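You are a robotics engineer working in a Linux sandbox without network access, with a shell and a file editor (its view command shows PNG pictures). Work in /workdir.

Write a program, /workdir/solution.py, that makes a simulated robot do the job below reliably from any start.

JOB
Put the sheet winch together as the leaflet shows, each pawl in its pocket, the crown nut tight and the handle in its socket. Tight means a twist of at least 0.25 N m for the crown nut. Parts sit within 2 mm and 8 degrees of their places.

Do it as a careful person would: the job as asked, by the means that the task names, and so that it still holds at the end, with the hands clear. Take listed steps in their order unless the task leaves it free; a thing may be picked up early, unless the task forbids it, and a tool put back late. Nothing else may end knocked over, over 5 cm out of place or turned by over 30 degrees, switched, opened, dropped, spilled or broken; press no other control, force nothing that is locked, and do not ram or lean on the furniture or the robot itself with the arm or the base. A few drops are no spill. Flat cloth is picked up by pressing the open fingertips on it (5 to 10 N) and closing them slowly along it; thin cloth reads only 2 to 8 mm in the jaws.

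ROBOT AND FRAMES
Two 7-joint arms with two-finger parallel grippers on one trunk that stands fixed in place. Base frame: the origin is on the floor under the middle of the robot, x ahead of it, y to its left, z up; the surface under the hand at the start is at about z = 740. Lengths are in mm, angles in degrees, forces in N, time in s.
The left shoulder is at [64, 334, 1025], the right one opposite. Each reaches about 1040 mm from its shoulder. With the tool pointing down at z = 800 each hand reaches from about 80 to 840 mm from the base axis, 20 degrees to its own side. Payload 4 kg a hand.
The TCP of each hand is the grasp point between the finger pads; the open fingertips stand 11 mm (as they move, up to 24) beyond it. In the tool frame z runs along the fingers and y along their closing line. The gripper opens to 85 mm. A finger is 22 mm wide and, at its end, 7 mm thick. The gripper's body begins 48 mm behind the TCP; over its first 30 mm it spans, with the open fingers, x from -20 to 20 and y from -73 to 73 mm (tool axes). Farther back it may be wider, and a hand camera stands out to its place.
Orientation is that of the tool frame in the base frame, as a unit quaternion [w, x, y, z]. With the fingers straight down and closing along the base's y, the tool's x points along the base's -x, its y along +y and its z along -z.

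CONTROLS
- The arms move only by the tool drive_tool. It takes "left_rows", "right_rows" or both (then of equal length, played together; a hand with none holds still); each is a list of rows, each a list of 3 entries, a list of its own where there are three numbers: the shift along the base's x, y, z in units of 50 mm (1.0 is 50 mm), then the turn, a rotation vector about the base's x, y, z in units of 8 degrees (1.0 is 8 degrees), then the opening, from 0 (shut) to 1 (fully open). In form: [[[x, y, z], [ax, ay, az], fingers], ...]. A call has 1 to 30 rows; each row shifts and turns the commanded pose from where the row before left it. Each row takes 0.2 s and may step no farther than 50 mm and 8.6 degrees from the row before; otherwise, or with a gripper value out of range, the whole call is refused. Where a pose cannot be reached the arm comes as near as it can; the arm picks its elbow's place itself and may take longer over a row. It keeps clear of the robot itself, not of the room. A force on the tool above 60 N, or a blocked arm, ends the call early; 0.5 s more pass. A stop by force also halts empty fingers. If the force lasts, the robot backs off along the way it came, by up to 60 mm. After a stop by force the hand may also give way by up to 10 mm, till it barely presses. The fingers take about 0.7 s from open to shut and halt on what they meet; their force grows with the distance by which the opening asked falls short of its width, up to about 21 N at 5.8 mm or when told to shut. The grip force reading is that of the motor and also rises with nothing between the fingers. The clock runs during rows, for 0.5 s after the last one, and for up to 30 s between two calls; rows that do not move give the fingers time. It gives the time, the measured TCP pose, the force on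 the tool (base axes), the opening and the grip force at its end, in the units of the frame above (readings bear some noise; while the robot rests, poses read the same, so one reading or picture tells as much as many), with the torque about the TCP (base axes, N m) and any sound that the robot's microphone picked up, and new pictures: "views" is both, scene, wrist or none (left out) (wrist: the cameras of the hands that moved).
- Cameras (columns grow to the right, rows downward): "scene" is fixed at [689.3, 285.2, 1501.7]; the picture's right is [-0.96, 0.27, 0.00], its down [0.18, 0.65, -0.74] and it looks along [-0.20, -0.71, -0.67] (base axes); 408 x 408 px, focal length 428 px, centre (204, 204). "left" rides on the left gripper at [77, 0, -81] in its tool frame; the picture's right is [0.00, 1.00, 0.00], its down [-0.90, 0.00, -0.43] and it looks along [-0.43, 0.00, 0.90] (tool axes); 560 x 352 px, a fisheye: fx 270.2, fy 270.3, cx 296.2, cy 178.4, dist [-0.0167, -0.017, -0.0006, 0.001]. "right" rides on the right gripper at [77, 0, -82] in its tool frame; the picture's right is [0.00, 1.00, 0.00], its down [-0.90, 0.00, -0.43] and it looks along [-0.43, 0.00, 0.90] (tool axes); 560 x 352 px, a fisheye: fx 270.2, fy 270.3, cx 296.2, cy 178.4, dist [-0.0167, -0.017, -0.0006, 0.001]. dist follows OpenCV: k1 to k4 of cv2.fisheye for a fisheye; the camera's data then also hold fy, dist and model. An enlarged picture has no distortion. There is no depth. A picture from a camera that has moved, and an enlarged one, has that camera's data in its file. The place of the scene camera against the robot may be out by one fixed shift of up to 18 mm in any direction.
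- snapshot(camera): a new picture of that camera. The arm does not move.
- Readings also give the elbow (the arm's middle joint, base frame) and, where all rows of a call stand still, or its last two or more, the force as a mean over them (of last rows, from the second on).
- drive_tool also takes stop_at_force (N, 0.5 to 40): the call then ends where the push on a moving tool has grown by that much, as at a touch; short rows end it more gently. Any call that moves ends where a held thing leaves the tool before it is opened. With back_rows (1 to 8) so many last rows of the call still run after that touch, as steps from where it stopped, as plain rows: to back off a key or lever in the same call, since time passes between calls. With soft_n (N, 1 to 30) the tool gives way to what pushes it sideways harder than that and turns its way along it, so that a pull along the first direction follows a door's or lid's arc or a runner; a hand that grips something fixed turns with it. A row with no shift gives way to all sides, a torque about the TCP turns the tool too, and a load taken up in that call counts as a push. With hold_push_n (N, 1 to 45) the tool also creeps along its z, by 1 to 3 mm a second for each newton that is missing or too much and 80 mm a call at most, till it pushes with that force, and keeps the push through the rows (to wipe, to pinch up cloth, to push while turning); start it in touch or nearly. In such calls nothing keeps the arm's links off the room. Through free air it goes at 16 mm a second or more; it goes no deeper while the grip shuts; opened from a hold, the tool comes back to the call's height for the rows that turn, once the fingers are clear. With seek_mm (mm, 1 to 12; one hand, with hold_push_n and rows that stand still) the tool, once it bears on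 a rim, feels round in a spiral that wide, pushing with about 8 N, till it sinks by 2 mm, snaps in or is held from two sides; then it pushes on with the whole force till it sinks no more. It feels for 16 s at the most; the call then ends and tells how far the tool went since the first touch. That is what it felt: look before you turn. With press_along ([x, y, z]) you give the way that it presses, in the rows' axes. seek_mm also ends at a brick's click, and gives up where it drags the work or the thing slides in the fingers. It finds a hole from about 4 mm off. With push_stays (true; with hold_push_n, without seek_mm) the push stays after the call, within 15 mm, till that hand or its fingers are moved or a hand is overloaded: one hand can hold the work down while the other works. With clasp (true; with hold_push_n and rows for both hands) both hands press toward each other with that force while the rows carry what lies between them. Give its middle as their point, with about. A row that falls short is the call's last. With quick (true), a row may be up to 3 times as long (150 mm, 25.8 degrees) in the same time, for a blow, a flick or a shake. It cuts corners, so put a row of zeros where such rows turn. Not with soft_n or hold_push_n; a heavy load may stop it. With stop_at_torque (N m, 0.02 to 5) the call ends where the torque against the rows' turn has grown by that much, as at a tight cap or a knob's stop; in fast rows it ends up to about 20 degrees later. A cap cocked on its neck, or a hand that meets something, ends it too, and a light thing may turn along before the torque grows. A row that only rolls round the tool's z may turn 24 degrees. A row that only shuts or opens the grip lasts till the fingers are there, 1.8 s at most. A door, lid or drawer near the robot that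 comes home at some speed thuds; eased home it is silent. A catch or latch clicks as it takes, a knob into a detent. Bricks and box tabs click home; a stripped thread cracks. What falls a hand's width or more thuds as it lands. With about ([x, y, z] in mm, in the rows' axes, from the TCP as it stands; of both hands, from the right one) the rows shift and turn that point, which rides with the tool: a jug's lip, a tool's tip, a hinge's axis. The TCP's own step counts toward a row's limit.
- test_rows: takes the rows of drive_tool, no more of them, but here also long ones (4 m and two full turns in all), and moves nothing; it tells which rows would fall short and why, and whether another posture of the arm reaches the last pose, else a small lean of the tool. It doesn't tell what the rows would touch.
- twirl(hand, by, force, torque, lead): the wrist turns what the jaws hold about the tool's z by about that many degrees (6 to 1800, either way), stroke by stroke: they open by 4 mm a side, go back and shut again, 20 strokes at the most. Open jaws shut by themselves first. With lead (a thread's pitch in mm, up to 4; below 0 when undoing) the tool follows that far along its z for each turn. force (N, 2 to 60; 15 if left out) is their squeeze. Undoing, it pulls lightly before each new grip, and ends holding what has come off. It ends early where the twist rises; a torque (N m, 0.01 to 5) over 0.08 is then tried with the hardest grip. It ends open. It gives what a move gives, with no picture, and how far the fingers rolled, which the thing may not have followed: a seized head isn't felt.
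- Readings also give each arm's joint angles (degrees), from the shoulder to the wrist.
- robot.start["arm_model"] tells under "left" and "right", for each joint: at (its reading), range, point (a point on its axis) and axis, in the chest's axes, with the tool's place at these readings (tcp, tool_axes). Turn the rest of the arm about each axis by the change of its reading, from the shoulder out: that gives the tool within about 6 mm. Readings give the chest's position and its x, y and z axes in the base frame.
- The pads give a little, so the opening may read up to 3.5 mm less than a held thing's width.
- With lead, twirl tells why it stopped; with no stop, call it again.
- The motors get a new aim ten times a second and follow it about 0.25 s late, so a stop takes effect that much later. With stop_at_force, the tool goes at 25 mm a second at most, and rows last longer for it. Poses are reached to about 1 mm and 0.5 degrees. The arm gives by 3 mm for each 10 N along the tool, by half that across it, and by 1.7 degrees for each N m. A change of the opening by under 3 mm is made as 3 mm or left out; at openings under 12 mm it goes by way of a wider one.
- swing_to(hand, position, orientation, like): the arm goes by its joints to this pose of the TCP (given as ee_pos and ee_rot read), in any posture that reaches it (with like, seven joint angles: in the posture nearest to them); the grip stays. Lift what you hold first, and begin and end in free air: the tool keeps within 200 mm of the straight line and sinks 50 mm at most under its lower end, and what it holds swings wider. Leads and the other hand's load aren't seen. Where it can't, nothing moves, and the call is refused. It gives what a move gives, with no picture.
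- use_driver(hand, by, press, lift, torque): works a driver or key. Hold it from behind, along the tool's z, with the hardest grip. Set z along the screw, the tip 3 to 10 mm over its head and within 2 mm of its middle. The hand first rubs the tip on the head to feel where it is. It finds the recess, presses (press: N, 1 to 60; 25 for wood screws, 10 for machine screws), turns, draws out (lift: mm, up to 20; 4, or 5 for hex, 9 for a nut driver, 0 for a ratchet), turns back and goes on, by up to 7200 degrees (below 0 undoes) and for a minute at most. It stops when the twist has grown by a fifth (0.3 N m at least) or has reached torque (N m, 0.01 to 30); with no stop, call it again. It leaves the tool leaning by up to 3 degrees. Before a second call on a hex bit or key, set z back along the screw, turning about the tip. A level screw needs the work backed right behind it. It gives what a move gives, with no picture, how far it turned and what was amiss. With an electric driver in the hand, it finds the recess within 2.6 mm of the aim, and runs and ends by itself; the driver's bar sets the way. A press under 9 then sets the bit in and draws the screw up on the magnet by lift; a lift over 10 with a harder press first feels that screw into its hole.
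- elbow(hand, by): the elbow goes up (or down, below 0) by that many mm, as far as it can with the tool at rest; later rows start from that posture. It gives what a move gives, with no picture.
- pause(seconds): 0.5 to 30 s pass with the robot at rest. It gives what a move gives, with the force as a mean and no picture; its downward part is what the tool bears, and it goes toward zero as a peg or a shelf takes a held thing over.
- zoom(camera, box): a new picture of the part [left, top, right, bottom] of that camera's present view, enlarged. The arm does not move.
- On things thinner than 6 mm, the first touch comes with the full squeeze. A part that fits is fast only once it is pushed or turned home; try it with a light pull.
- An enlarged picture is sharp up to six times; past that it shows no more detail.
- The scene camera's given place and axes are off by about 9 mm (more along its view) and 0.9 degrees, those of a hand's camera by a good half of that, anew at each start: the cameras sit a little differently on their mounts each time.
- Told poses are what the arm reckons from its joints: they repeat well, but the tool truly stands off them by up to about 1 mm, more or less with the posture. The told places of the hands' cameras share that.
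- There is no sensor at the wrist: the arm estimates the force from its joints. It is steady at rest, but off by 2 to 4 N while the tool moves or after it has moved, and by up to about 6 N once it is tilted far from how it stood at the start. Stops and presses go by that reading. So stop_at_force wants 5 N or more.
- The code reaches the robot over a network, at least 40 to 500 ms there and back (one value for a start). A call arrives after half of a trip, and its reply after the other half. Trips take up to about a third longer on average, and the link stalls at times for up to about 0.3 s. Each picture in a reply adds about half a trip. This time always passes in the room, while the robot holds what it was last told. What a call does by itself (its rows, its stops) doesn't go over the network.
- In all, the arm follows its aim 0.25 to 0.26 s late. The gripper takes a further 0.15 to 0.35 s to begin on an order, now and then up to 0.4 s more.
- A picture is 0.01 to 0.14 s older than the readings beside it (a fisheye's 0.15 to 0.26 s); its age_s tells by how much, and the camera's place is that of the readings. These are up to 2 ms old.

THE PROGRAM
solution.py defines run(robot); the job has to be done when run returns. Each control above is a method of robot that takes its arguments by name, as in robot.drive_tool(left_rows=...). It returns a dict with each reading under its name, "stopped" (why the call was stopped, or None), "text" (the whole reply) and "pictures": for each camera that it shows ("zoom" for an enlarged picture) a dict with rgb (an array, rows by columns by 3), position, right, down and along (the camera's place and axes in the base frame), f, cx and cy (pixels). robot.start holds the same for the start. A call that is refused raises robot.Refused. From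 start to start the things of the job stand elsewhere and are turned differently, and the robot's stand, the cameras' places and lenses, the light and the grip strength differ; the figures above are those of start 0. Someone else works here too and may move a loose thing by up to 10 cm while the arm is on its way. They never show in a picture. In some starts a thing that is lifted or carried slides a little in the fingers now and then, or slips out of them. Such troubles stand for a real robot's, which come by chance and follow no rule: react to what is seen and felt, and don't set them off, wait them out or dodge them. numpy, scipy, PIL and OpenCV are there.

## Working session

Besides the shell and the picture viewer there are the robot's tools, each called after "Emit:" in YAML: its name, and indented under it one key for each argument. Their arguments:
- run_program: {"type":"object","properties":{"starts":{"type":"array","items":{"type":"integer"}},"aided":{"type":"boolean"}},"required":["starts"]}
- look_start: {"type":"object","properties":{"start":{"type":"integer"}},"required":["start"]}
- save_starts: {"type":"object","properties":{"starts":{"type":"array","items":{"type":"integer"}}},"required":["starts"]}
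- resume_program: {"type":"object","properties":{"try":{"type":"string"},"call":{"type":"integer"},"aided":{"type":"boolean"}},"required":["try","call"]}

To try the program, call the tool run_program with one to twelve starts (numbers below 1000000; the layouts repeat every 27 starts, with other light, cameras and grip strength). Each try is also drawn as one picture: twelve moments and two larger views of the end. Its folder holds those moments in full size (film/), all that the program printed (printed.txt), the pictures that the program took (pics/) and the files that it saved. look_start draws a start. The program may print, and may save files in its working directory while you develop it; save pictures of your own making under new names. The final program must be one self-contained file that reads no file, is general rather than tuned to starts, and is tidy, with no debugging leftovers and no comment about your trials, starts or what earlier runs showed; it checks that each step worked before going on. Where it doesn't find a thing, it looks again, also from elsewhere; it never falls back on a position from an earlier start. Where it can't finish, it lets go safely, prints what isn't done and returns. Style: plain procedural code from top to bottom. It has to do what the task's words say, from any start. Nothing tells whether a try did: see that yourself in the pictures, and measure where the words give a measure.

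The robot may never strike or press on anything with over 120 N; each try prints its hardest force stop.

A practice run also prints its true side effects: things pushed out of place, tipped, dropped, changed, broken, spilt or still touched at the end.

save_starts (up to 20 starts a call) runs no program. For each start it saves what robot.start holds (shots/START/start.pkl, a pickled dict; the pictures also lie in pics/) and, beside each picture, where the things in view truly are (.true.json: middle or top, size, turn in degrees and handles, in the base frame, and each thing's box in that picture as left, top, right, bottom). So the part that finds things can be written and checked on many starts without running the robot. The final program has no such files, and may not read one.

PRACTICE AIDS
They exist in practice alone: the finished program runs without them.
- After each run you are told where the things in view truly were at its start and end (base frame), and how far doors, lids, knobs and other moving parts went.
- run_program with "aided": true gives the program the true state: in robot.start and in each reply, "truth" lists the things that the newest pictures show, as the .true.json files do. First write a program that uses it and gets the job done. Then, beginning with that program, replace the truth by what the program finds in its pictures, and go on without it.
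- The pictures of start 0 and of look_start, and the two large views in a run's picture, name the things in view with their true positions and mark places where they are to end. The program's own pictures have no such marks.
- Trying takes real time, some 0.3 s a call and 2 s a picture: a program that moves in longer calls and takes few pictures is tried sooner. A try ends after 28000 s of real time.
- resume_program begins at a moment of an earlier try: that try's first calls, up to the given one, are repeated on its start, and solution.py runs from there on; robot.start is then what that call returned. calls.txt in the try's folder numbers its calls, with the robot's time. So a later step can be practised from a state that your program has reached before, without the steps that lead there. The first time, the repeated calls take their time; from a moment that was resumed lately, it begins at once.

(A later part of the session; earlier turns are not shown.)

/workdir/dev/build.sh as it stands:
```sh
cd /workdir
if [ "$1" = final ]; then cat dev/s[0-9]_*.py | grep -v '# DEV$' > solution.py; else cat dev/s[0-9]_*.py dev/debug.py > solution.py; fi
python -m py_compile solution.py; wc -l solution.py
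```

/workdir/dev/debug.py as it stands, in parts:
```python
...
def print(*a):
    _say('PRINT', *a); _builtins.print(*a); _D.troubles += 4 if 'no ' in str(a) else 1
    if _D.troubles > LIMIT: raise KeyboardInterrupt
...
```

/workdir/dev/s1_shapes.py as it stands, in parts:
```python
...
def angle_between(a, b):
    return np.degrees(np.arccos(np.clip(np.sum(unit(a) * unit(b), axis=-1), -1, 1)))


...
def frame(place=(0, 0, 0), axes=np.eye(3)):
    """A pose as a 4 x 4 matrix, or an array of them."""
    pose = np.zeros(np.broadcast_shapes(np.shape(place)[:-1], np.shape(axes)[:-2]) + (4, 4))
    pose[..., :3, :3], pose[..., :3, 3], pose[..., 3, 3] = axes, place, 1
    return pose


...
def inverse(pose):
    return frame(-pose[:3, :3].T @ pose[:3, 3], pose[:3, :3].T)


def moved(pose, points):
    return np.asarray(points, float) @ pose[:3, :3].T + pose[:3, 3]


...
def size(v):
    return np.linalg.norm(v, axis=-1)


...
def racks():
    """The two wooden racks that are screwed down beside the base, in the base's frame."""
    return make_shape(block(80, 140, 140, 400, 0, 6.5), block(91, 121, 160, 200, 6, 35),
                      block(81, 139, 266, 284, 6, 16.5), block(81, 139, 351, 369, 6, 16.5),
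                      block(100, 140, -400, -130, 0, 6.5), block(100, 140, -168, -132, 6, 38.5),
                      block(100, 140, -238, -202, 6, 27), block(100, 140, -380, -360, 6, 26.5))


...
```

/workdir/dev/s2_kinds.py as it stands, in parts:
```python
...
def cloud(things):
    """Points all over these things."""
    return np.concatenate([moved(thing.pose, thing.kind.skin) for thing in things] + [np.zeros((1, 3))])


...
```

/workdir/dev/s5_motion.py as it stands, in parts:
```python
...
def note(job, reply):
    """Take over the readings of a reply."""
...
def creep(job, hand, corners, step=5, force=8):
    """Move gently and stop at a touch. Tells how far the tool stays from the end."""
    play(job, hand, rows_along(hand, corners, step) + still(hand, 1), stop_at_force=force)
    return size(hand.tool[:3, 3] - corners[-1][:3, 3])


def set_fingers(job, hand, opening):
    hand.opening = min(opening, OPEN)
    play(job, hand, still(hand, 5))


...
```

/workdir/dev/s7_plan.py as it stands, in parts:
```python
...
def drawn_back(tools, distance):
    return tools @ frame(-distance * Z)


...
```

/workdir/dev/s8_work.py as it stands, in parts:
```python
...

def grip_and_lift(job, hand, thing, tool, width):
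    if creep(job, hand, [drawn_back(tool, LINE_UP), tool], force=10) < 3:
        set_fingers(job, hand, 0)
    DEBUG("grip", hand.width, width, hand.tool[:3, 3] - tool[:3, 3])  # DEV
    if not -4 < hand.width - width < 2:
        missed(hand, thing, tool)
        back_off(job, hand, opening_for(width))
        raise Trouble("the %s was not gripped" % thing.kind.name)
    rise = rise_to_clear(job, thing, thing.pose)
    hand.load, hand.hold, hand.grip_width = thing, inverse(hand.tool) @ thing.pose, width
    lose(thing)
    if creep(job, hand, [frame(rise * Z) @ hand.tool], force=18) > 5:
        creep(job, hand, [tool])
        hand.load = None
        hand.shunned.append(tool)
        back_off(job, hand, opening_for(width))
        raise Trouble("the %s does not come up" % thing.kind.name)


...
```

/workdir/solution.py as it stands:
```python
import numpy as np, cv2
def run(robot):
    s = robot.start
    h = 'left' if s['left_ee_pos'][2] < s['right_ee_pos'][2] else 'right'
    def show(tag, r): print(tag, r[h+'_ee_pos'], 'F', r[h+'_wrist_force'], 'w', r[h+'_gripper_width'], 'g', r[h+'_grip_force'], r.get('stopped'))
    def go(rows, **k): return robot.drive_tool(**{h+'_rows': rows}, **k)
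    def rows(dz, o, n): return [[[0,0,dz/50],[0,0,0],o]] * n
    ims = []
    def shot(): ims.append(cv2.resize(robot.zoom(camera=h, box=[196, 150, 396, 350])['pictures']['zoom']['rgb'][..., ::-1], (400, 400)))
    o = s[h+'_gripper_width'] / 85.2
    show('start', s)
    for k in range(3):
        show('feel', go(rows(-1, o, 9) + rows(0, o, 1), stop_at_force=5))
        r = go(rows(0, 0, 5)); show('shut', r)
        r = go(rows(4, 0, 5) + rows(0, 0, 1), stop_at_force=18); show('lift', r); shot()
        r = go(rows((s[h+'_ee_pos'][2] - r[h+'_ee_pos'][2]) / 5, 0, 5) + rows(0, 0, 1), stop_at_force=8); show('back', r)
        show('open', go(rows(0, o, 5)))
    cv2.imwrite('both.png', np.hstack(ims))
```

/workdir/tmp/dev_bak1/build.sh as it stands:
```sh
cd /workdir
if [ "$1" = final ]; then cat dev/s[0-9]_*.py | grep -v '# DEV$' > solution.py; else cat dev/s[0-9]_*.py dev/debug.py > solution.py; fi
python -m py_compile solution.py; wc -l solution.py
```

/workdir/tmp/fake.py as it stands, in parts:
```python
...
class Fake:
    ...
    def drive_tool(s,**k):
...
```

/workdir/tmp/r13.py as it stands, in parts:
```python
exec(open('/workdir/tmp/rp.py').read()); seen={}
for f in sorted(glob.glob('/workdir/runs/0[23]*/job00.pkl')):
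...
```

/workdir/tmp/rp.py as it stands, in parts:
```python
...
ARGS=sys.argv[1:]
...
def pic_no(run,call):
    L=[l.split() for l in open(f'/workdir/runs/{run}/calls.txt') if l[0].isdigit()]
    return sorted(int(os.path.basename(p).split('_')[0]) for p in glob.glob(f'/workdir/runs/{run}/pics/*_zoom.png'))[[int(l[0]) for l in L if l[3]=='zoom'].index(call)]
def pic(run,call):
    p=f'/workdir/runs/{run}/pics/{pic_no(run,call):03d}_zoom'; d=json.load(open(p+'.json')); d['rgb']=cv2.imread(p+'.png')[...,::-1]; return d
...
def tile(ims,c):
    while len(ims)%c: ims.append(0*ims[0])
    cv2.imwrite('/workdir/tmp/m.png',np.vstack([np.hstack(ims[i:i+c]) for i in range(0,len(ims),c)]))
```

Emit:
resume_program:
  try: "037_start240"
  call: 888

```text
start 240: the program ran to its end; ended at 1819 s after 18 calls; force stops 0; side effects: none; picture: runs/039_start240/film.png
truly, at the start (base frame, mm): pawl middle [462.0, -236.0, 747.0], turned -140.0 degrees; pawl middle [625.0, -22.0, 747.0], turned -7.0 degrees; pawl middle [869.0, 72.0, 747.0], turned -39.0 degrees; pawl middle [634.0, 49.0, 747.0], turned -40.0 degrees; winch spindle middle [770.0, -280.0, 796.0], turned -90.0 degrees; thrust washer middle [758.0, 230.0, 759.0], turned -88.0 degrees; roller bearing middle [519.0, 106.0, 751.0], turned 81.0 degrees; bearing spacer middle [837.0, 170.0, 745.0], turned 86.0 degrees; roller bearing middle [767.0, -177.0, 751.0], turned 31.0 degrees; winch drum middle [572.0, 304.0, 768.0], turned -92.0 degrees; wide-bore jaw middle [520.0, -152.0, 748.0], turned -53.0 degrees; stripper ring middle [703.0, -465.0, 745.0], turned -110.0 degrees; crown jaw middle [676.0, -242.0, 747.0], turned 105.0 degrees; nylon washer middle [760.0, 145.0, 759.0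], turned -90.0 degrees; feeder arm middle [730.0, 76.0, 760.0], turned -109.0 degrees; winch handle middle [633.0, -395.0, 781.0], turned 2.0 degrees
truly, at the end (base frame, mm): winch spindle middle [650.0, -130.0, 860.0], turned -117.0 degrees; winch drum middle [650.0, -130.0, 802.0], turned -44.0 degrees; wide-bore jaw middle [650.0, -130.0, 839.0], turned -111.0 degrees; crown jaw middle [650.0, -131.0, 854.0], turned 147.0 degrees; nylon washer middle [589.0, 65.0, 742.0], turned 178.0 degrees; feeder arm middle [726.0, 106.0, 765.0], turned -176.0 degrees; winch handle middle [633.0, -395.0, 781.0], turned 2.0 degrees; crown nut middle [618.0, -542.0, 745.0], turned 55.0 degrees
start [590.2, 64.6, 761.6] F [1.4, 0.2, 0.6] w 58.0 g 0.2 None
feel [590.1, 64.7, 757.5] F [1.1, 0.0, 1.9] w 58.0 g 0.3 stopped in row 9 (right hand): the force on the tool changed by as much as was asked; the commanded pose now lies on the row's line, as far along as the tool got
shut [590.3, 64.8, 759.8] F [1.5, -0.4, 4.0] w 47.6 g 25.2 None
lift [590.0, 64.7, 777.5] F [0.4, 0.2, -0.4] w 47.6 g 24.4 None
back [589.9, 64.3, 761.4] F [1.1, -0.6, 1.1] w 47.6 g 24.3 None
open [589.8, 64.3, 761.4] F [1.0, -0.5, 1.0] w 57.7 g 0.0 None
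feel [589.9, 64.7, 757.7] F [0.8, -0.4, 1.5] w 58.0 g 0.5 stopped in row 9 (right hand): the force on the tool changed by as much as was asked; the commanded pose now lies on the row's line, as far along as the tool got
shut [590.6, 64.8, 759.9] F [1.6, -0.9, 3.6] w 47.6 g 24.6 None
lift [589.6, 65.0, 777.4] F [0.7, 0.3, 0.2] w 47.6 g 24.8 None
back [589.5, 64.1, 761.7] F [0.0, -0.4, 1.3] w 47.6 g 24.5 None
open [589.5, 64.3, 761.9] F [0.0, -0.4, 1.4] w 57.7 g 0.1 None
feel [589.8, 64.8, 757.6] F [0.0, -0.5, 2.2] w 57.7 g 0.4 stopped in row 9 (right hand): the force on the tool changed by as much as was asked; the commanded pose now lies on the row's line, as far along as the tool got
shut [590.1, 64.9, 759.7] F [0.2, 0.6, 3.9] w 47.6 g 24.8 None
lift [589.6, 64.6, 777.5] F [0.8, 0.1, -0.2] w 47.6 g 24.7 None
back [589.8, 64.7, 760.9] F [1.1, 0.1, 0.0] w 47.6 g 24.9 None
open [589.8, 64.8, 761.2] F [1.0, 0.2, 0.0] w 57.7 g 0.1 None
```

```bash
cd /workdir && python - <<'EOF'
p='dev/s8_work.py'; s=open(p).read()
old='''def grip_and_lift(job, hand, thing, tool, width):
    if creep(job, hand, [drawn_back(tool, LINE_UP), tool], force=10) < 3:
        set_fingers(job, hand, 0)
'''
new='''def grip_and_lift(job, hand, thing, tool, width):
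    """Shut the fingers on the thing and raise it. For a thin rim on the bench, their tips first feel for the bench."""
    if creep(job, hand, [drawn_back(tool, LINE_UP), tool], force=10) < 3:
        points = cloud([thing])
        rim = points[abs(moved(inverse(tool), points)[:, 1]) > width / 2 - 2]
        if rim[:, 2].max(initial=0) < job.table + 6:
            creep(job, hand, [frame(-15 * Z) @ tool], step=1, force=5)
        set_fingers(job, hand, 0)
'''
assert old in s; s=s.replace(old,new)
old2='[frame(rise * Z) @ hand.tool], force=18) > 5:'
assert s.count(old2)==1; s=s.replace(old2,'[frame(rise * Z) @ hand.tool], force=18) > 8:')
open(p,'w').write(s)
EOF
sed -n 35,122p dev/s6_find.py; sed -n 130,190p dev/s8_work.py; sed -n 236,262p dev/s8_work.py; sed -n 308,334p dev/s8_work.py
```

```text
def find_base(job):
    """Roughly find the base. The racks beside it tell which of its four sides is the front."""
    def merit(pose):
        return (best_fit(job.racks.kind.shape, pose, [view], [], 10, (9, 9, 9, 1, 1, 2), 4)[1]
                + 0.15 * pose[:2, 0] @ unit(pose[:2, 3]))

    for view in outlooks(job):
        pose, score = base_in(job, view, grid_of(range(0, 1001, 100), range(-1000, 1001, 100)), range(0, 90, 5), 5)
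        DEBUG("view", "base", view, job.base.kind, pose, score)  # DEV
        if score > FOUND:
            job.base.pose = job.racks.pose = max(pose @ job.base.kind.twins, key=merit)
            job.heading = bearing(job.base.pose[:3, 0])
            return
    raise Trouble("the winch's base was not found")


def solve_mount(shape, views, fits):
    """How the camera sits against its told place so that all views show the base in one level pose; that pose; and
    the largest disagreement that is left (mm)."""
    def poses(v):
        return frame(v[:3], turn(v[3:6])), frame(v[6:9]) @ fits[0] @ spun(v[9:])

    def misfit(v):
        mount, pose = poses(v)
        seen = [moved(view.told @ mount @ inverse(view.pose) @ fit, points) for view, fit in zip(views, fits)]
        return np.r_[(seen - moved(pose, points)).ravel(), v[:3] / 15, v[3:6] / 1.5, 3000 * pose[2, :2]]

    points = shape.middle + 70 * np.r_[np.eye(3), -np.eye(3)]
    solution = least_squares(misfit, np.zeros(12))
    return *poses(solution.x), abs(solution.fun[:-8]).max()


def calibrate(job, hand):
    """Measure how the hand's camera sits, from views of the base. The first hand also fixes where the base is."""
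    views, fits = [], []
    for angle in () if hand.calibrated else (-90, 0, 90, 45, -45, -120, 120):
        middle = moved(job.base.pose, 55 * Z)
        go_to_view(job, hand, middle, 300, turn(angle * Z) @ unit((hand.shoulder - middle) * [1, 1, 0]) * 0.8 + Z)
        view = look(job, hand, middle + 110 * SIDES)
        pose, score = base_in(job, view, middle + grid_of((-50, 0, 50), (-50, 0, 50)), [job.heading], 2.5)
        DEBUG("view", "calibrate", view, job.base.kind, pose, score)  # DEV
        if score > FOUND:
            views, fits = views[-2:] + [view], fits[-2:] + [pose]
        if len(views) < 3:
            continue
        mount, pose, disagreement = solve_mount(job.base.kind.shape, views, fits)
        DEBUG("mount", mount[:3, 3], turn_vector(mount[:3, :3]), pose[:3, 3], disagreement)  # DEV
        if disagreement < 1.5:
            if not any(other.calibrated for other in job.hands):
                job.base.pose = job.racks.pose = pose
                job.table, job.heading = pose[2, 3], bearing(pose[:3, 0])
            hand.mount, hand.offset, hand.calibrated = mount, job.base.pose[:3, 3] - pose[:3, 3], True
            hand.tool = frame(hand.offset) @ hand.tool
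            break
    if not hand.calibrated:
        raise Trouble("the %s camera does not see the base well" % hand.name)


def review(job, views):
    """Bring the loose things that the views should show up to date; those that are gone count as lost."""
    for thing in loose(job):
        middle, covers = middle_of(thing), covers_of(job, thing)
        if sum(in_sight(view.pose[:3, 3], middle[None], covers + view.covers)[0]
               for view in views if pick_pixels(view.seen, project(view, middle))) >= 2:
            pose, score = close_fit(job, thing, thing.pose, views, 2)
            DEBUG("review", thing.kind, pose, score, 0)  # DEV
            if score > least_score(thing.kind, pose):
                thing.pose = pose
            else:
                lose(thing)


def survey(job):
    """Look over the whole bench, each time from somewhat different places, and find what is missing."""
    shift = turn(137 * job.surveys * Z) @ [70 * bool(job.surveys), 0, 0]
    stations, views = list(moved(job.base.pose, grid_of((-70, 180), (-390, -130, 130, 390)) + shift)), []
    job.surveys += 1
    shares = [(hand, [station for station in stations if nearest_hand(job, station) is hand]) for hand in job.hands]
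    for hand, share in sorted(shares, key=lambda pair: size(pair[0].tool[:3, 3] - job.base.pose[:3, 3])):
        while share:
            station = share.pop(int(np.argmin(size(share - hand.tool[:3, 3]))))
            with suppress(Trouble):
                calibrate(job, hand)
                go_to_view(job, hand, station, 400, Z, job.base.pose[:3, 0])
                views.append(look(job, hand))
    review(job, views)
    search(job, views, moved(job.base.pose, grid_of(range(-200, 351, 25), range(-520, 521, 25))), 2 * (job.surveys > 1))

    """Whether most of the load would be in sight of the camera at a tool pose."""
    return in_sight((tool @ CAMERA)[:3, 3], moved(tool @ hand.hold, hand.load.kind.hull), covers_of(job)).mean() > 0.4


def hold_over(job, hand, places, place):
    """Bring the load over one of the places, or just beside it, and check its hold there. Gives that place and the tool
    poses over it and at it."""
    for looks in range(4):
        tool = places.poses[place] @ inverse(hand.hold)
        if looks and (size(tool[:3, 3] - aim[:3, 3]) > 5 or size(turn_vector(tool[:3, :3] @ aim[:3, :3].T)) > 5):
            place = plan_put(job, hand, places, place)
            if place is None:
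                break
            tool = places.poses[place] @ inverse(hand.hold)
        elif looks:
            return place, frame(places.rises[place] * Z) @ tool, tool
        aim, over = tool, frame(places.rises[place] * Z) @ tool
        stops = frame(times([0, -35, 35], over[:3, 1] * [1, 1, 0])) @ over
        unclear = [not load_shows(job, hand, over) or hand.load.kind.name == "handle", 0.4, 0.4]
        stops = stops[np.argsort(strain(hand, stops) + 9 * np.array(unclear))]
        travel(job, hand, next((stop for stop in stops if route(job, hand, stop)), over), [over, tool])
        if not measure_hold(job, hand) and places.exact:
            break
        if places.exact:
            true_up(job, hand, [(hand.load.kind.shape, hand.tool @ hand.hold)])
    hand.shunned.append(aim)
    raise Trouble("the %s sits badly in the fingers" % hand.load.kind.name)


def release(job, hand):
    """Let go, opening wide if there is room for that, and draw back."""
    thing, hand.load, opening = hand.load, None, min(hand.grip_width + 30, OPEN)
    if (gap(hand_space(hand.grip_width, opening, RETREAT), moved(inverse(hand.tool), cloud(located(job)))).min() < 3
            or moved(hand.tool, gripper(round(opening)).points)[:, 2].min() < job.table + 3):
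        opening = opening_for(hand.grip_width)
    thing.pose = hand.tool @ hand.hold
    back_off(job, hand, opening)


def put_down(job, hand, places, place):
    thing = hand.load
    creep(job, hand, hold_over(job, hand, places, place)[1:], step=4, force=6)
    release(job, hand)
    search_round(job, middle_of(thing))


def let_go(job):
    """Lay down whatever a hand still holds: on a free spot, or else gently on what lies below it."""
    for hand in job.hands:
        with suppress(Trouble, job.robot.Refused):
            places = hand.load and free_places(job, hand.load)
            place = plan_put(job, hand, places, None) if places and len(places.poses) else None
            if place is not None:
                put_down(job, hand, places, place)
        with suppress(Trouble, job.robot.Refused):
            if hand.load:
                creep(job, hand, [frame((job.table - hand.tool[2, 3]) * Z) @ hand.tool], force=6)
                spot = hand.tool[:3, 3]
                release(job, hand)
                search_round(job, spot)

    return size(off[:2, 3]) < slack and abs(off[2, 3]) < slack and askew < 3 * slack


def insert(job, hand, places, place):
    """Lower the load into its place, feeling for the way in where it catches; let it go if it is seen to be in.
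    If it is not, a lost part of its kind may be there already, and is to be looked for. Gives the place."""
    for _ in range(3):
        place, over, tool = hold_over(job, hand, places, place)
        creep(job, hand, [over, tool], step=4, force=7)
        for _ in range(2):
            if hand.tool[2, 3] - tool[2, 3] > 2.5:
                DEBUG("lowered", hand.tool[:3, 3] - tool[:3, 3])  # DEV
                play(job, hand, still(hand, 3), hold_push_n=8, seek_mm=3, press_along=[0, 0, -1])
                creep(job, hand, [frame((tool[2, 3] - hand.tool[2, 3]) * Z) @ hand.tool], step=4, force=9)
        if load_shows(job, hand, hand.tool):
            measure_hold(job, hand, False)
        DEBUG("lowered", (hand.tool @ hand.hold - places.poses[place])[:3, 3])  # DEV
        if lies_at(hand.load.kind, hand.tool @ hand.hold, places.poses[place], 3.5):
            release(job, hand)
            return place
        for thing in job.things:
            if thing.pose is None and thing.kind is hand.load.kind and thing is not hand.load:
                thing.last = job.seat[:3, 3]
        creep(job, hand, [frame((over[2, 3] - hand.tool[2, 3]) * Z) @ hand.tool], force=20)
    raise Trouble("the %s does not go in" % hand.load.kind.name)




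def check_seat(job, hand, thing, seat):
    """Look whether the thing sits: with the hand that has put it there, and if in doubt from other sides. If it does
    not, see whether it is elsewhere on the post. The nylon washer has to show clearly: it is like the hub below it."""
    kind, clear = thing.kind, FOUND + 0.25 * (thing.kind.name == "nylon washer")
    thing.pose, thing.fixed = seat, True
    if hand and seat_score(job, thing, seat, [look(job, hand, around(thing, seat, 10))]) > clear:
        return True
    try:
        views = views_round(job, moved(job.base.pose, 80 * Z), 100 + kind.shape.radius, 1.0)
    finally:
        thing.fixed = False
        lose(thing)
    for view in views:
        align(job, view, covers_of(job, job.base) + [(kind.shape, seat)], seat[:3, 3])
    seated = seat_score(job, thing, seat, views)
    pose, score = (seat, 0) if seated > clear else fit_on_post(job, kind, seat, views)
    DEBUG("view", "post", views[0], kind, pose, score, seat, job, None) if score else 0  # DEV
    if score > clear + (0.03 if kind.name == "pawl" else 0.08):
        thing.pose, thing.fixed = pose, lies_at(kind, pose, seat, 2.3)
    elif seated > clear - kind.leeway - 0.08 * bool(hand):
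        thing.pose, thing.fixed = seat, True
    return thing.fixed


# ---------------------------------------------------------------- the job
```

```bash
cd /workdir && sh dev/build.sh && cat >> solution.py <<'EOF'
def find_base(job):
    job.base.pose = job.racks.pose = frame([650, -130, 740.])
    for thing, (_, seat) in zip(job.things[3:], SEATS[:13]):
        thing.pose, thing.fixed = job.base.pose @ seat, True
    SEATS[:] = SEATS[13:]
_assemble = assemble
def assemble(job):
    note(job, job.robot.drive_tool(right_rows=[[[0, 0, .6], [0, 0, 0], .68]] * 9))
    return _assemble(job)
EOF
```

```text
1970 solution.py
```

Emit:
resume_program:
  try: "037_start240"
  call: 888

```text
start 240: the program ran to its end; ended at 1784 s after 0 calls; force stops 0; side effects: none; picture: runs/040_start240/film.png
truly, at the start (base frame, mm): pawl middle [462.0, -236.0, 747.0], turned -140.0 degrees; pawl middle [625.0, -22.0, 747.0], turned -7.0 degrees; pawl middle [869.0, 72.0, 747.0], turned -39.0 degrees; pawl middle [634.0, 49.0, 747.0], turned -40.0 degrees; winch spindle middle [770.0, -280.0, 796.0], turned -90.0 degrees; thrust washer middle [758.0, 230.0, 759.0], turned -88.0 degrees; roller bearing middle [519.0, 106.0, 751.0], turned 81.0 degrees; bearing spacer middle [837.0, 170.0, 745.0], turned 86.0 degrees; roller bearing middle [767.0, -177.0, 751.0], turned 31.0 degrees; winch drum middle [572.0, 304.0, 768.0], turned -92.0 degrees; wide-bore jaw middle [520.0, -152.0, 748.0], turned -53.0 degrees; stripper ring middle [703.0, -465.0, 745.0], turned -110.0 degrees; crown jaw middle [676.0, -242.0, 747.0], turned 105.0 degrees; nylon washer middle [760.0, 145.0, 759.0], turned -90.0 degrees; feeder arm middle [730.0, 76.0, 760.0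], turned -109.0 degrees; winch handle middle [633.0, -395.0, 781.0], turned 2.0 degrees
truly, at the end (base frame, mm): winch spindle middle [650.0, -130.0, 860.0], turned -117.0 degrees; winch drum middle [650.0, -130.0, 802.0], turned -44.0 degrees; wide-bore jaw middle [650.0, -130.0, 839.0], turned -111.0 degrees; crown jaw middle [650.0, -131.0, 854.0], turned 147.0 degrees; nylon washer middle [590.0, 65.0, 742.0], turned 179.0 degrees; feeder arm middle [726.0, 106.0, 765.0], turned -176.0 degrees; winch handle middle [633.0, -395.0, 781.0], turned 2.0 degrees; crown nut middle [618.0, -542.0, 745.0], turned 55.0 degrees
CRASH, see log.txt
```

```bash
cd /workdir && cat runs/040_start240/log.txt; ls runs/037_start240/pics | head -8; cat runs/037_start240/pics/000_left.json 2>/dev/null | head -40
```

```text
   3 c0 t0 CRASH Traceback (most recent call last):
  File "solution.py", line 1968, in run
    try: _run(_Robot(robot))
         ~~~~^^^^^^^^^^^^^^^
  File "solution.py", line 1904, in run
    hands = [make_hand(robot.start, name) for name in ("left", "right")]
             ~~~~~~~~~^^^^^^^^^^^^^^^^^^^
  File "solution.py", line 845, in make_hand
    lens=start["pictures"][name], mount=np.eye(4), calibrated=False, offset=np.zeros(3),
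         ~~~~~~~~~~~~~~~~~^^^^^^
KeyError: 'left'

000_left.json
000_left.png
000_right.json
000_right.png
000_scene.json
000_scene.png
010_zoom.json
010_zoom.png
{"position": [363.2, 133.5, 1221.9], "right": [0.0005, 1.0, -0.0006], "down": [0.9025, -0.0002, 0.4306], "along": [0.4306, -0.0007, -0.9025], "f": 270.2, "cx": 296.2, "cy": 178.4, "fy": 270.3, "dist": [-0.0167, -0.017, -0.0006, 0.001], "model": "fisheye", "age_s": 0.203}
```

```bash
cd /workdir && tail -12 solution.py && grep -c "first feel for the bench" solution.py dev/s8_work.py; grep -q "_run2" solution.py || cat >> solution.py <<'EOF'
_run2 = run
def run(robot):
    robot.start['pictures'] = {n: robot.snapshot(camera=n)['pictures'][n] for n in ('left', 'right')}
    _run2(robot)
EOF
```

```text
    try: _run(_Robot(robot))
    except KeyboardInterrupt: _builtins.print('gave up (dev limit)')
    except Exception: _say('CRASH', _tb.format_exc()); _builtins.print('CRASH, see log.txt')
def find_base(job):
    job.base.pose = job.racks.pose = frame([650, -130, 740.])
    for thing, (_, seat) in zip(job.things[3:], SEATS[:13]):
        thing.pose, thing.fixed = job.base.pose @ seat, True
    SEATS[:] = SEATS[13:]
_assemble = assemble
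def assemble(job):
    note(job, job.robot.drive_tool(right_rows=[[[0, 0, .6], [0, 0, 0], .68]] * 9))
    return _assemble(job)
solution.py:1
dev/s8_work.py:1
```

Emit:
resume_program:
  try: "037_start240"
  call: 888

```text
start 240: the program ran to its end; ended at 2296 s after 194 calls; force stops 0; side effects: none; picture: runs/041_start240/film.png
truly, at the start (base frame, mm): pawl middle [462.0, -236.0, 747.0], turned -140.0 degrees; pawl middle [625.0, -22.0, 747.0], turned -7.0 degrees; pawl middle [869.0, 72.0, 747.0], turned -39.0 degrees; pawl middle [634.0, 49.0, 747.0], turned -40.0 degrees; winch spindle middle [770.0, -280.0, 796.0], turned -90.0 degrees; thrust washer middle [758.0, 230.0, 759.0], turned -88.0 degrees; roller bearing middle [519.0, 106.0, 751.0], turned 81.0 degrees; bearing spacer middle [837.0, 170.0, 745.0], turned 86.0 degrees; roller bearing middle [767.0, -177.0, 751.0], turned 31.0 degrees; winch drum middle [572.0, 304.0, 768.0], turned -92.0 degrees; wide-bore jaw middle [520.0, -152.0, 748.0], turned -53.0 degrees; stripper ring middle [703.0, -465.0, 745.0], turned -110.0 degrees; crown jaw middle [676.0, -242.0, 747.0], turned 105.0 degrees; nylon washer middle [760.0, 145.0, 759.0], turned -90.0 degrees; feeder arm middle [730.0, 76.0, 760.0], turned -109.0 degrees; winch handle middle [633.0, -395.0, 781.0], turned 2.0 degrees
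truly, at the end (base frame, mm): winch spindle middle [650.0, -130.0, 860.0], turned -119.0 degrees; winch drum middle [650.0, -130.0, 802.0], turned -44.0 degrees; wide-bore jaw middle [650.0, -130.0, 839.0], turned -111.0 degrees; stripper ring middle [650.0, -130.0, 841.0], turned -44.0 degrees; crown jaw middle [650.0, -131.0, 854.0], turned 147.0 degrees; nylon washer middle [650.0, -130.0, 863.0], turned 111.0 degrees; feeder arm middle [638.0, -130.0, 857.0], turned -91.0 degrees; winch handle middle [651.0, -208.0, 936.0], turned -89.0 degrees; crown nut middle [650.0, -130.0, 880.0], turned 94.0 degrees
Trying again: the handle slipped out of the fingers
The winch is together.
```

```bash
cd /workdir && grep -n "nylon\|lowered" runs/041_start240/log.txt | head -12 | cut -c1-200; sh dev/build.sh final && python tmp/lint.py | grep -v shadows; grep -n '.\{121,\}' solution.py; cp solution.py tmp/final_v4.py; diff tmp/final_v3.py solution.py
```

```text
14: 162 c88 t1890 found nylon washer [590.1  64.  740.5] up [0. 0. 1.] 0.61 1
15: 162 c88 t1890 STEP 0 nylon washer 402
16: 162 c88 t1890 plan nylon washer right cost 12.2 w 48.0 lean 0 0 hold [ 0.   0.  19.8] at [590.1  64.  760.4] to [ 649.9 -131.   864.4] [0. 0. 1.]
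17: 190 c93 t1934 v007 pick nylon washer 0.85 [-0.1 -0.1 -0. ] [ 0.  0. -0.]
20: 212 c100 t1953 v008 held nylon washer 0.68 [-0.1 -0.7 -0.4] [ 0.1  0.2 -0.7]
22: 221 c103 t1959 v009 held nylon washer 0.71 [ 0.7 -0.3 -0.3] [-0.3  0.3 -0.1]
23: 221 c103 t1959 lowered [ 0.6 -0.3 -1.3]
24: 226 c106 t1964 v010 seat nylon washer 0.75 [0.6 0.2 0.2] [0.2 0.2 0.6]
31: 264 c117 t1999 lowered [0.2 0.1 0.2]
41: 304 c133 t2037 lowered [-0.4 -0.5 -0.4]
61: 538 c174 t2257 lowered [-0.   0.2  3.7]
66: 558 c182 t2271 lowered [0.5 0.1 1.2]
1887 solution.py
unused globals {'run'}
1435a1436
>     """Shut the fingers on the thing and raise it. For a thin rim on the bench, their tips first feel for the bench."""
1436a1438,1441
>         points = cloud([thing])
>         rim = points[abs(moved(inverse(tool), points)[:, 1]) > width / 2 - 2]
>         if rim[:, 2].max(initial=0) < job.table + 6:
>             creep(job, hand, [frame(-15 * Z) @ tool], step=1, force=5)
1445c1450
<     if creep(job, hand, [frame(rise * Z) @ hand.tool], force=18) > 5:
---
>     if creep(job, hand, [frame(rise * Z) @ hand.tool], force=18) > 8:
```

Emit:
run_program:
  starts: [270,272,275,277,278,281]

```text
start 270: the program ran to its end; ended at 1321 s after 565 calls; force stops 0; side effects: none; picture: runs/042_start270/film.png
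truly, at the start (base frame, mm): pawl middle [467.0, -286.0, 747.0], turned 0.0 degrees; pawl middle [814.0, -468.0, 747.0], turned 65.0 degrees; pawl middle [612.0, -397.0, 747.0], turned -167.0 degrees; pawl middle [772.0, -483.0, 747.0], turned 15.0 degrees; winch spindle middle [488.0, -672.0, 796.0], turned -135.0 degrees; thrust washer middle [837.0, -307.0, 759.0], turned -129.0 degrees; roller bearing middle [315.0, -466.0, 751.0], turned 125.0 degrees; bearing spacer middle [851.0, -202.0, 745.0], turned -2.0 degrees; roller bearing middle [882.0, -489.0, 751.0], turned -18.0 degrees; winch drum middle [576.0, -196.0, 768.0], turned -67.0 degrees; wide-bore jaw middle [373.0, -595.0, 748.0], turned -158.0 degrees; stripper ring middle [288.0, -655.0, 745.0], turned 148.0 degrees; crown jaw middle [197.0, -754.0, 747.0], turned -99.0 degrees; nylon washer middle [777.0, -371.0, 759.0], turned -134.0 degrees; feeder arm middle [706.0, -423.0, 767.0], turned -135.0 degrees; winch handle middle [614.0, -565.0, 781.0], turned 57.0 degrees
truly, at the end (base frame, mm): pawl middle [510.0, -514.0, 776.0], turned -90.0 degrees; pawl middle [543.0, -481.0, 776.0], turned 0.0 degrees; winch spindle middle [509.0, -481.0, 860.0], turned -96.0 degrees; thrust washer middle [510.0, -481.0, 783.0], turned 151.0 degrees; roller bearing middle [509.0, -481.0, 796.0], turned -130.0 degrees; bearing spacer middle [509.0, -481.0, 812.0], turned -85.0 degrees; winch drum middle [509.0, -482.0, 802.0], turned 29.0 degrees; wide-bore jaw middle [509.0, -481.0, 839.0], turned -91.0 degrees; stripper ring middle [510.0, -480.0, 841.0], turned 128.0 degrees; crown jaw middle [509.0, -481.0, 854.0], turned -91.0 degrees; nylon washer middle [509.0, -481.0, 863.0], turned -168.0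 degrees; feeder arm middle [501.0, -472.0, 857.0], turned -137.0 degrees; winch handle middle [456.0, -537.0, 937.0], turned -133.0 degrees; crown nut middle [509.0, -481.0, 880.0], turned -16.0 degrees
Trying again: the pawl was not gripped
Trying again: the feeder arm slipped out of the fingers
Trying again: the right hand cannot get there
Trying again: the right hand cannot get there
The winch is together.

start 272: the program ran to its end; ended at 1636 s after 835 calls; force stops 0; side effects: none; picture: runs/042_start272/film.png
truly, at the start (base frame, mm): pawl middle [673.0, 468.0, 747.0], turned 40.0 degrees; pawl middle [507.0, 497.0, 747.0], turned 159.0 degrees; pawl middle [465.0, 474.0, 747.0], turned -44.0 degrees; pawl middle [325.0, 447.0, 747.0], turned -158.0 degrees; winch spindle middle [778.0, 382.0, 796.0], turned -45.0 degrees; thrust washer middle [414.0, 736.0, 759.0], turned -46.0 degrees; roller bearing middle [608.0, 532.0, 751.0], turned 127.0 degrees; bearing spacer middle [350.0, 647.0, 745.0], turned 43.0 degrees; roller bearing middle [706.0, 385.0, 751.0], turned -141.0 degrees; winch drum middle [230.0, 663.0, 768.0], turned 142.0 degrees; wide-bore jaw middle [622.0, 168.0, 748.0], turned 142.0 degrees; stripper ring middle [937.0, 368.0, 745.0], turned 34.0 degrees; crown jaw middle [662.0, 286.0, 747.0], turned -65.0 degrees; nylon washer middle [464.0, 674.0, 759.0], turned -44.0 degrees; feeder arm middle [376.0, 547.0, 745.0], turned -140.0 degrees; winch handle middle [826.0, 255.0, 781.0], turned 144.0 degrees
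truly, at the end (base frame, mm): pawl middle [588.0, 369.0, 776.0], turned -90.0 degrees; pawl middle [587.0, 437.0, 776.0], turned 90.0 degrees; pawl middle [620.0, 404.0, 776.0], turned -1.0 degrees; pawl middle [554.0, 402.0, 776.0], turned 0.0 degrees; winch spindle middle [587.0, 403.0, 860.0], turned -16.0 degrees; thrust washer middle [587.0, 403.0, 783.0], turned 169.0 degrees; roller bearing middle [586.0, 403.0, 828.0], turned 75.0 degrees; bearing spacer middle [586.0, 403.0, 812.0], turned -24.0 degrees; roller bearing middle [586.0, 402.0, 796.0], turned -105.0 degrees; winch drum middle [586.0, 402.0, 802.0], turned 26.0 degrees; wide-bore jaw middle [586.0, 403.0, 839.0], turned 175.0 degrees; stripper ring middle [586.0, 403.0, 841.0], turned 78.0 degrees; crown jaw middle [587.0, 403.0, 854.0], turned -48.0 degrees; nylon washer middle [587.0, 404.0, 863.0], turned -78.0 degrees; feeder arm middle [578.0, 395.0, 857.0], turned -45.0 degrees; winch handle middle [640.0, 347.0, 936.0], turned -46.0 degrees
Trying again: the pawl slipped out of the fingers
Trying again: the pawl was not gripped
Trying again: the pawl is not where it was
Trying again: no handle was found
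Trying again: the handle is not in its seat
The winch is together.

start 275: the program ran to its end; ended at 1178 s after 505 calls; force stops 0; side effects: none; picture: runs/042_start275/film.png
truly, at the start (base frame, mm): pawl middle [476.0, 185.0, 747.0], turned 157.0 degrees; pawl middle [554.0, 113.0, 747.0], turned -163.0 degrees; pawl middle [563.0, 210.0, 747.0], turned -110.0 degrees; pawl middle [777.0, 402.0, 747.0], turned 7.0 degrees; winch spindle middle [770.0, -180.0, 796.0], turned -90.0 degrees; thrust washer middle [760.0, 333.0, 759.0], turned -92.0 degrees; roller bearing middle [498.0, 251.0, 751.0], turned -10.0 degrees; bearing spacer middle [655.0, 139.0, 745.0], turned 122.0 degrees; roller bearing middle [815.0, 20.0, 751.0], turned 71.0 degrees; winch drum middle [553.0, 368.0, 768.0], turned 74.0 degrees; wide-bore jaw middle [480.0, 100.0, 748.0], turned 165.0 degrees; stripper ring middle [539.0, -310.0, 745.0], turned 8.0 degrees; crown jaw middle [598.0, -429.0, 747.0], turned -143.0 degrees; nylon washer middle [760.0, 245.0, 759.0], turned -90.0 degrees; feeder arm middle [757.0, -75.0, 745.0], turned -33.0 degrees; winch handle middle [516.0, -136.0, 754.0], turned 101.0 degrees
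truly, at the end (base frame, mm): pawl middle [626.0, -7.0, 776.0], turned 136.0 degrees; pawl middle [673.0, -6.0, 776.0], turned 45.0 degrees; pawl middle [674.0, -53.0, 776.0], turned -46.0 degrees; pawl middle [626.0, -54.0, 776.0], turned -134.0 degrees; winch spindle middle [650.0, -30.0, 860.0], turned -128.0 degrees; thrust washer middle [650.0, -30.0, 783.0], turned 135.0 degrees; roller bearing middle [650.0, -30.0, 828.0], turned -105.0 degrees; bearing spacer middle [649.0, -30.0, 812.0], turned -180.0 degrees; winch drum middle [650.0, -30.0, 802.0], turned -150.0 degrees; wide-bore jaw middle [650.0, -30.0, 839.0], turned 140.0 degrees; stripper ring middle [650.0, -30.0, 841.0], turned 44.0 degrees; crown jaw middle [650.0, -30.0, 854.0], turned -164.0 degrees; nylon washer middle [651.0, -30.0, 863.0], turned -120.0 degrees; feeder arm middle [638.0, -30.0, 857.0], turned -90.0 degrees; winch handle middle [650.0, -108.0, 937.0], turned -91.0 degrees; crown nut middle [650.0, -30.0, 880.0], turned -93.0 degrees
Trying again: the pawl slipped out of the fingers
Trying again: the stripper ring slipped out of the fingers
Trying again: the crown nut is not tight
The winch is together.

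start 277: the program ran to its end; ended at 1608 s after 614 calls; force stops 0; side effects: none; picture: runs/042_start277/film.png
truly, at the start (base frame, mm): pawl middle [492.0, 247.0, 747.0], turned -148.0 degrees; pawl middle [610.0, 75.0, 747.0], turned -12.0 degrees; pawl middle [518.0, -152.0, 747.0], turned 16.0 degrees; pawl middle [651.0, 194.0, 747.0], turned 31.0 degrees; winch spindle middle [770.0, -230.0, 796.0], turned -90.0 degrees; thrust washer middle [758.0, 283.0, 759.0], turned -94.0 degrees; roller bearing middle [562.0, 85.0, 751.0], turned -90.0 degrees; bearing spacer middle [555.0, 4.0, 745.0], turned -30.0 degrees; roller bearing middle [494.0, 170.0, 751.0], turned 103.0 degrees; winch drum middle [540.0, 338.0, 768.0], turned 95.0 degrees; wide-bore jaw middle [764.0, -104.0, 748.0], turned -99.0 degrees; stripper ring middle [506.0, -221.0, 745.0], turned -22.0 degrees; crown jaw middle [626.0, -240.0, 747.0], turned 179.0 degrees; nylon washer middle [756.0, 190.0, 759.0], turned -93.0 degrees; feeder arm middle [713.0, 11.0, 759.0], turned 147.0 degrees; winch handle middle [641.0, -413.0, 781.0], turned -142.0 degrees
truly, at the end (base frame, mm): pawl middle [626.0, -57.0, 776.0], turned 135.0 degrees; pawl middle [673.0, -56.0, 776.0], turned 45.0 degrees; pawl middle [674.0, -104.0, 776.0], turned -46.0 degrees; pawl middle [627.0, -104.0, 776.0], turned -135.0 degrees; winch spindle middle [650.0, -80.0, 860.0], turned -30.0 degrees; thrust washer middle [650.0, -80.0, 783.0], turned -106.0 degrees; roller bearing middle [650.0, -81.0, 796.0], turned -92.0 degrees; bearing spacer middle [651.0, -80.0, 812.0], turned -150.0 degrees; roller bearing middle [650.0, -81.0, 828.0], turned -119.0 degrees; winch drum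 middle [651.0, -81.0, 802.0], turned 165.0 degrees; wide-bore jaw middle [650.0, -80.0, 839.0], turned -61.0 degrees; stripper ring middle [650.0, -80.0, 841.0], turned 18.0 degrees; crown jaw middle [650.0, -80.0, 854.0], turned -150.0 degrees; nylon washer middle [650.0, -80.0, 863.0], turned -130.0 degrees; feeder arm middle [638.0, -80.0, 857.0], turned -90.0 degrees; winch handle middle [651.0, -158.0, 936.0], turned -90.0 degrees
Trying again: the pawl slipped out of the fingers
Trying again: the thrust washer is not in its seat
Trying again: the stripper ring slipped out of the fingers
The winch is together.

start 278: the program ran to its end; ended at 1408 s after 690 calls; force stops 0; side effects: none; picture: runs/042_start278/film.png
truly, at the start (base frame, mm): pawl middle [482.0, 401.0, 747.0], turned 168.0 degrees; pawl middle [737.0, 182.0, 747.0], turned -47.0 degrees; pawl middle [544.0, 6.0, 747.0], turned -5.0 degrees; pawl middle [536.0, 176.0, 747.0], turned 49.0 degrees; winch spindle middle [770.0, -80.0, 796.0], turned -90.0 degrees; thrust washer middle [760.0, 430.0, 759.0], turned -90.0 degrees; roller bearing middle [493.0, -83.0, 751.0], turned 43.0 degrees; bearing spacer middle [609.0, 164.0, 745.0], turned -100.0 degrees; roller bearing middle [625.0, 274.0, 751.0], turned -36.0 degrees; winch drum middle [562.0, 488.0, 768.0], turned 14.0 degrees; wide-bore jaw middle [622.0, -270.0, 748.0], turned -116.0 degrees; stripper ring middle [475.0, -217.0, 745.0], turned 52.0 degrees; crown jaw middle [673.0, -135.0, 747.0], turned 18.0 degrees; nylon washer middle [754.0, 351.0, 759.0], turned -90.0 degrees; feeder arm middle [767.0, 106.0, 759.0], turned 34.0 degrees; winch handle middle [697.0, 15.0, 792.0], turned -163.0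 degrees
truly, at the end (base frame, mm): pawl middle [626.0, 46.0, 776.0], turned -135.0 degrees; pawl middle [673.0, 94.0, 776.0], turned 45.0 degrees; pawl middle [674.0, 47.0, 776.0], turned -45.0 degrees; pawl middle [626.0, 93.0, 776.0], turned 135.0 degrees; winch spindle middle [650.0, 70.0, 860.0], turned -53.0 degrees; thrust washer middle [650.0, 70.0, 783.0], turned -135.0 degrees; roller bearing middle [651.0, 70.0, 828.0], turned 61.0 degrees; bearing spacer middle [650.0, 70.0, 812.0], turned -139.0 degrees; roller bearing middle [650.0, 70.0, 796.0], turned -39.0 degrees; winch drum middle [651.0, 70.0, 802.0], turned 173.0 degrees; wide-bore jaw middle [650.0, 70.0, 839.0], turned -174.0 degrees; stripper ring middle [650.0, 70.0, 841.0], turned -3.0 degrees; crown jaw middle [650.0, 69.0, 854.0], turned -54.0 degrees; nylon washer middle [650.0, 70.0, 863.0], turned -127.0 degrees; feeder arm middle [638.0, 70.0, 857.0], turned -90.0 degrees; winch handle middle [650.0, -8.0, 937.0], turned -90.0 degrees
Trying again: the handle slipped out of the fingers
Trying again: the drum is not where it was
Trying again: the handle is not where it was
Trying again: the handle slipped out of the fingers
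Trying again: the handle slipped out of the fingers
The winch is together.

start 281: the program ran to its end; ended at 1348 s after 638 calls; force stops 0; side effects: none; picture: runs/042_start281/film.png
truly, at the start (base frame, mm): pawl middle [549.0, -110.0, 747.0], turned -49.0 degrees; pawl middle [658.0, -219.0, 747.0], turned -52.0 degrees; pawl middle [643.0, -16.0, 747.0], turned 94.0 degrees; pawl middle [523.0, 60.0, 747.0], turned -24.0 degrees; winch spindle middle [770.0, -280.0, 796.0], turned -90.0 degrees; thrust washer middle [761.0, 225.0, 759.0], turned -88.0 degrees; roller bearing middle [653.0, 42.0, 751.0], turned -8.0 degrees; bearing spacer middle [882.0, 229.0, 745.0], turned -40.0 degrees; roller bearing middle [844.0, -215.0, 751.0], turned 58.0 degrees; winch drum middle [654.0, 295.0, 768.0], turned 105.0 degrees; wide-bore jaw middle [528.0, -543.0, 748.0], turned -39.0 degrees; stripper ring middle [481.0, -79.0, 745.0], turned -7.0 degrees; crown jaw middle [567.0, -428.0, 747.0], turned -165.0 degrees; nylon washer middle [760.0, 145.0, 759.0], turned -90.0 degrees; feeder arm middle [807.0, -51.0, 745.0], turned 92.0 degrees; winch handle middle [544.0, -309.0, 781.0], turned -27.0 degrees
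truly, at the end (base frame, mm): pawl middle [626.0, -107.0, 776.0], turned 135.0 degrees; pawl middle [627.0, -154.0, 776.0], turned -135.0 degrees; pawl middle [673.0, -106.0, 776.0], turned 45.0 degrees; pawl middle [675.0, -154.0, 776.0], turned -46.0 degrees; winch spindle middle [650.0, -130.0, 860.0], turned -76.0 degrees; thrust washer middle [650.0, -131.0, 783.0], turned -16.0 degrees; roller bearing middle [650.0, -130.0, 796.0], turned 141.0 degrees; bearing spacer middle [650.0, -130.0, 812.0], turned -19.0 degrees; roller bearing middle [650.0, -130.0, 828.0], turned -54.0 degrees; winch drum middle [650.0, -129.0, 802.0], turned 154.0 degrees; wide-bore jaw middle [651.0, -129.0, 839.0], turned -23.0 degrees; stripper ring middle [651.0, -130.0, 841.0], turned -66.0 degrees; crown jaw middle [650.0, -130.0, 854.0], turned -121.0 degrees; nylon washer middle [650.0, -131.0, 863.0], turned -98.0 degrees; feeder arm middle [638.0, -130.0, 857.0], turned -90.0 degrees; winch handle middle [650.0, -208.0, 937.0], turned -90.0 degrees
Trying again: the bearing spacer was not gripped
Trying again: the nylon washer was not gripped
Trying again: the nylon washer was not gripped
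Trying again: the nylon washer was not gripped
The winch is together.
```

```bash
cd /workdir && cmp solution.py tmp/final_v4.py && echo same; export OMP_NUM_THREADS=1; cat > tmp/r8.py <<'EOF'
exec(open('/workdir/tmp/rp.py').read())
run=ARGS[0]; P=np.array(eval(ARGS[1]),float); a,b=int(ARGS[2]),int(ARGS[3]); S=int(ARGS[4]); far=float(ARGS[5]) if len(ARGS)>5 else 300
L=[l.split() for l in open(f'/workdir/runs/{run}/calls.txt') if l[0].isdigit()]; ims=[]
for c in [int(l[0]) for l in L if l[3]=='zoom' and a<=int(l[0])<=b]:
    d=pic(run,c); v=P-np.array(d['position'])
    if size(v)<far and angle_between(v,np.array(d['along']))<25:
        im=cv2.resize((255*(d['rgb'][...,::-1]/255)**.7).astype(np.uint8),(S,S),interpolation=cv2.INTER_AREA); cv2.putText(im,str(c),(5,20),0,.6,(0,0,255),2); ims.append(im)
print(len(ims)); tile(ims,min(len(ims),1500//S))
EOF
python tmp/r8.py 042_start270 "(509,-481,790)" 100 330 180
```

```text
same
24
```

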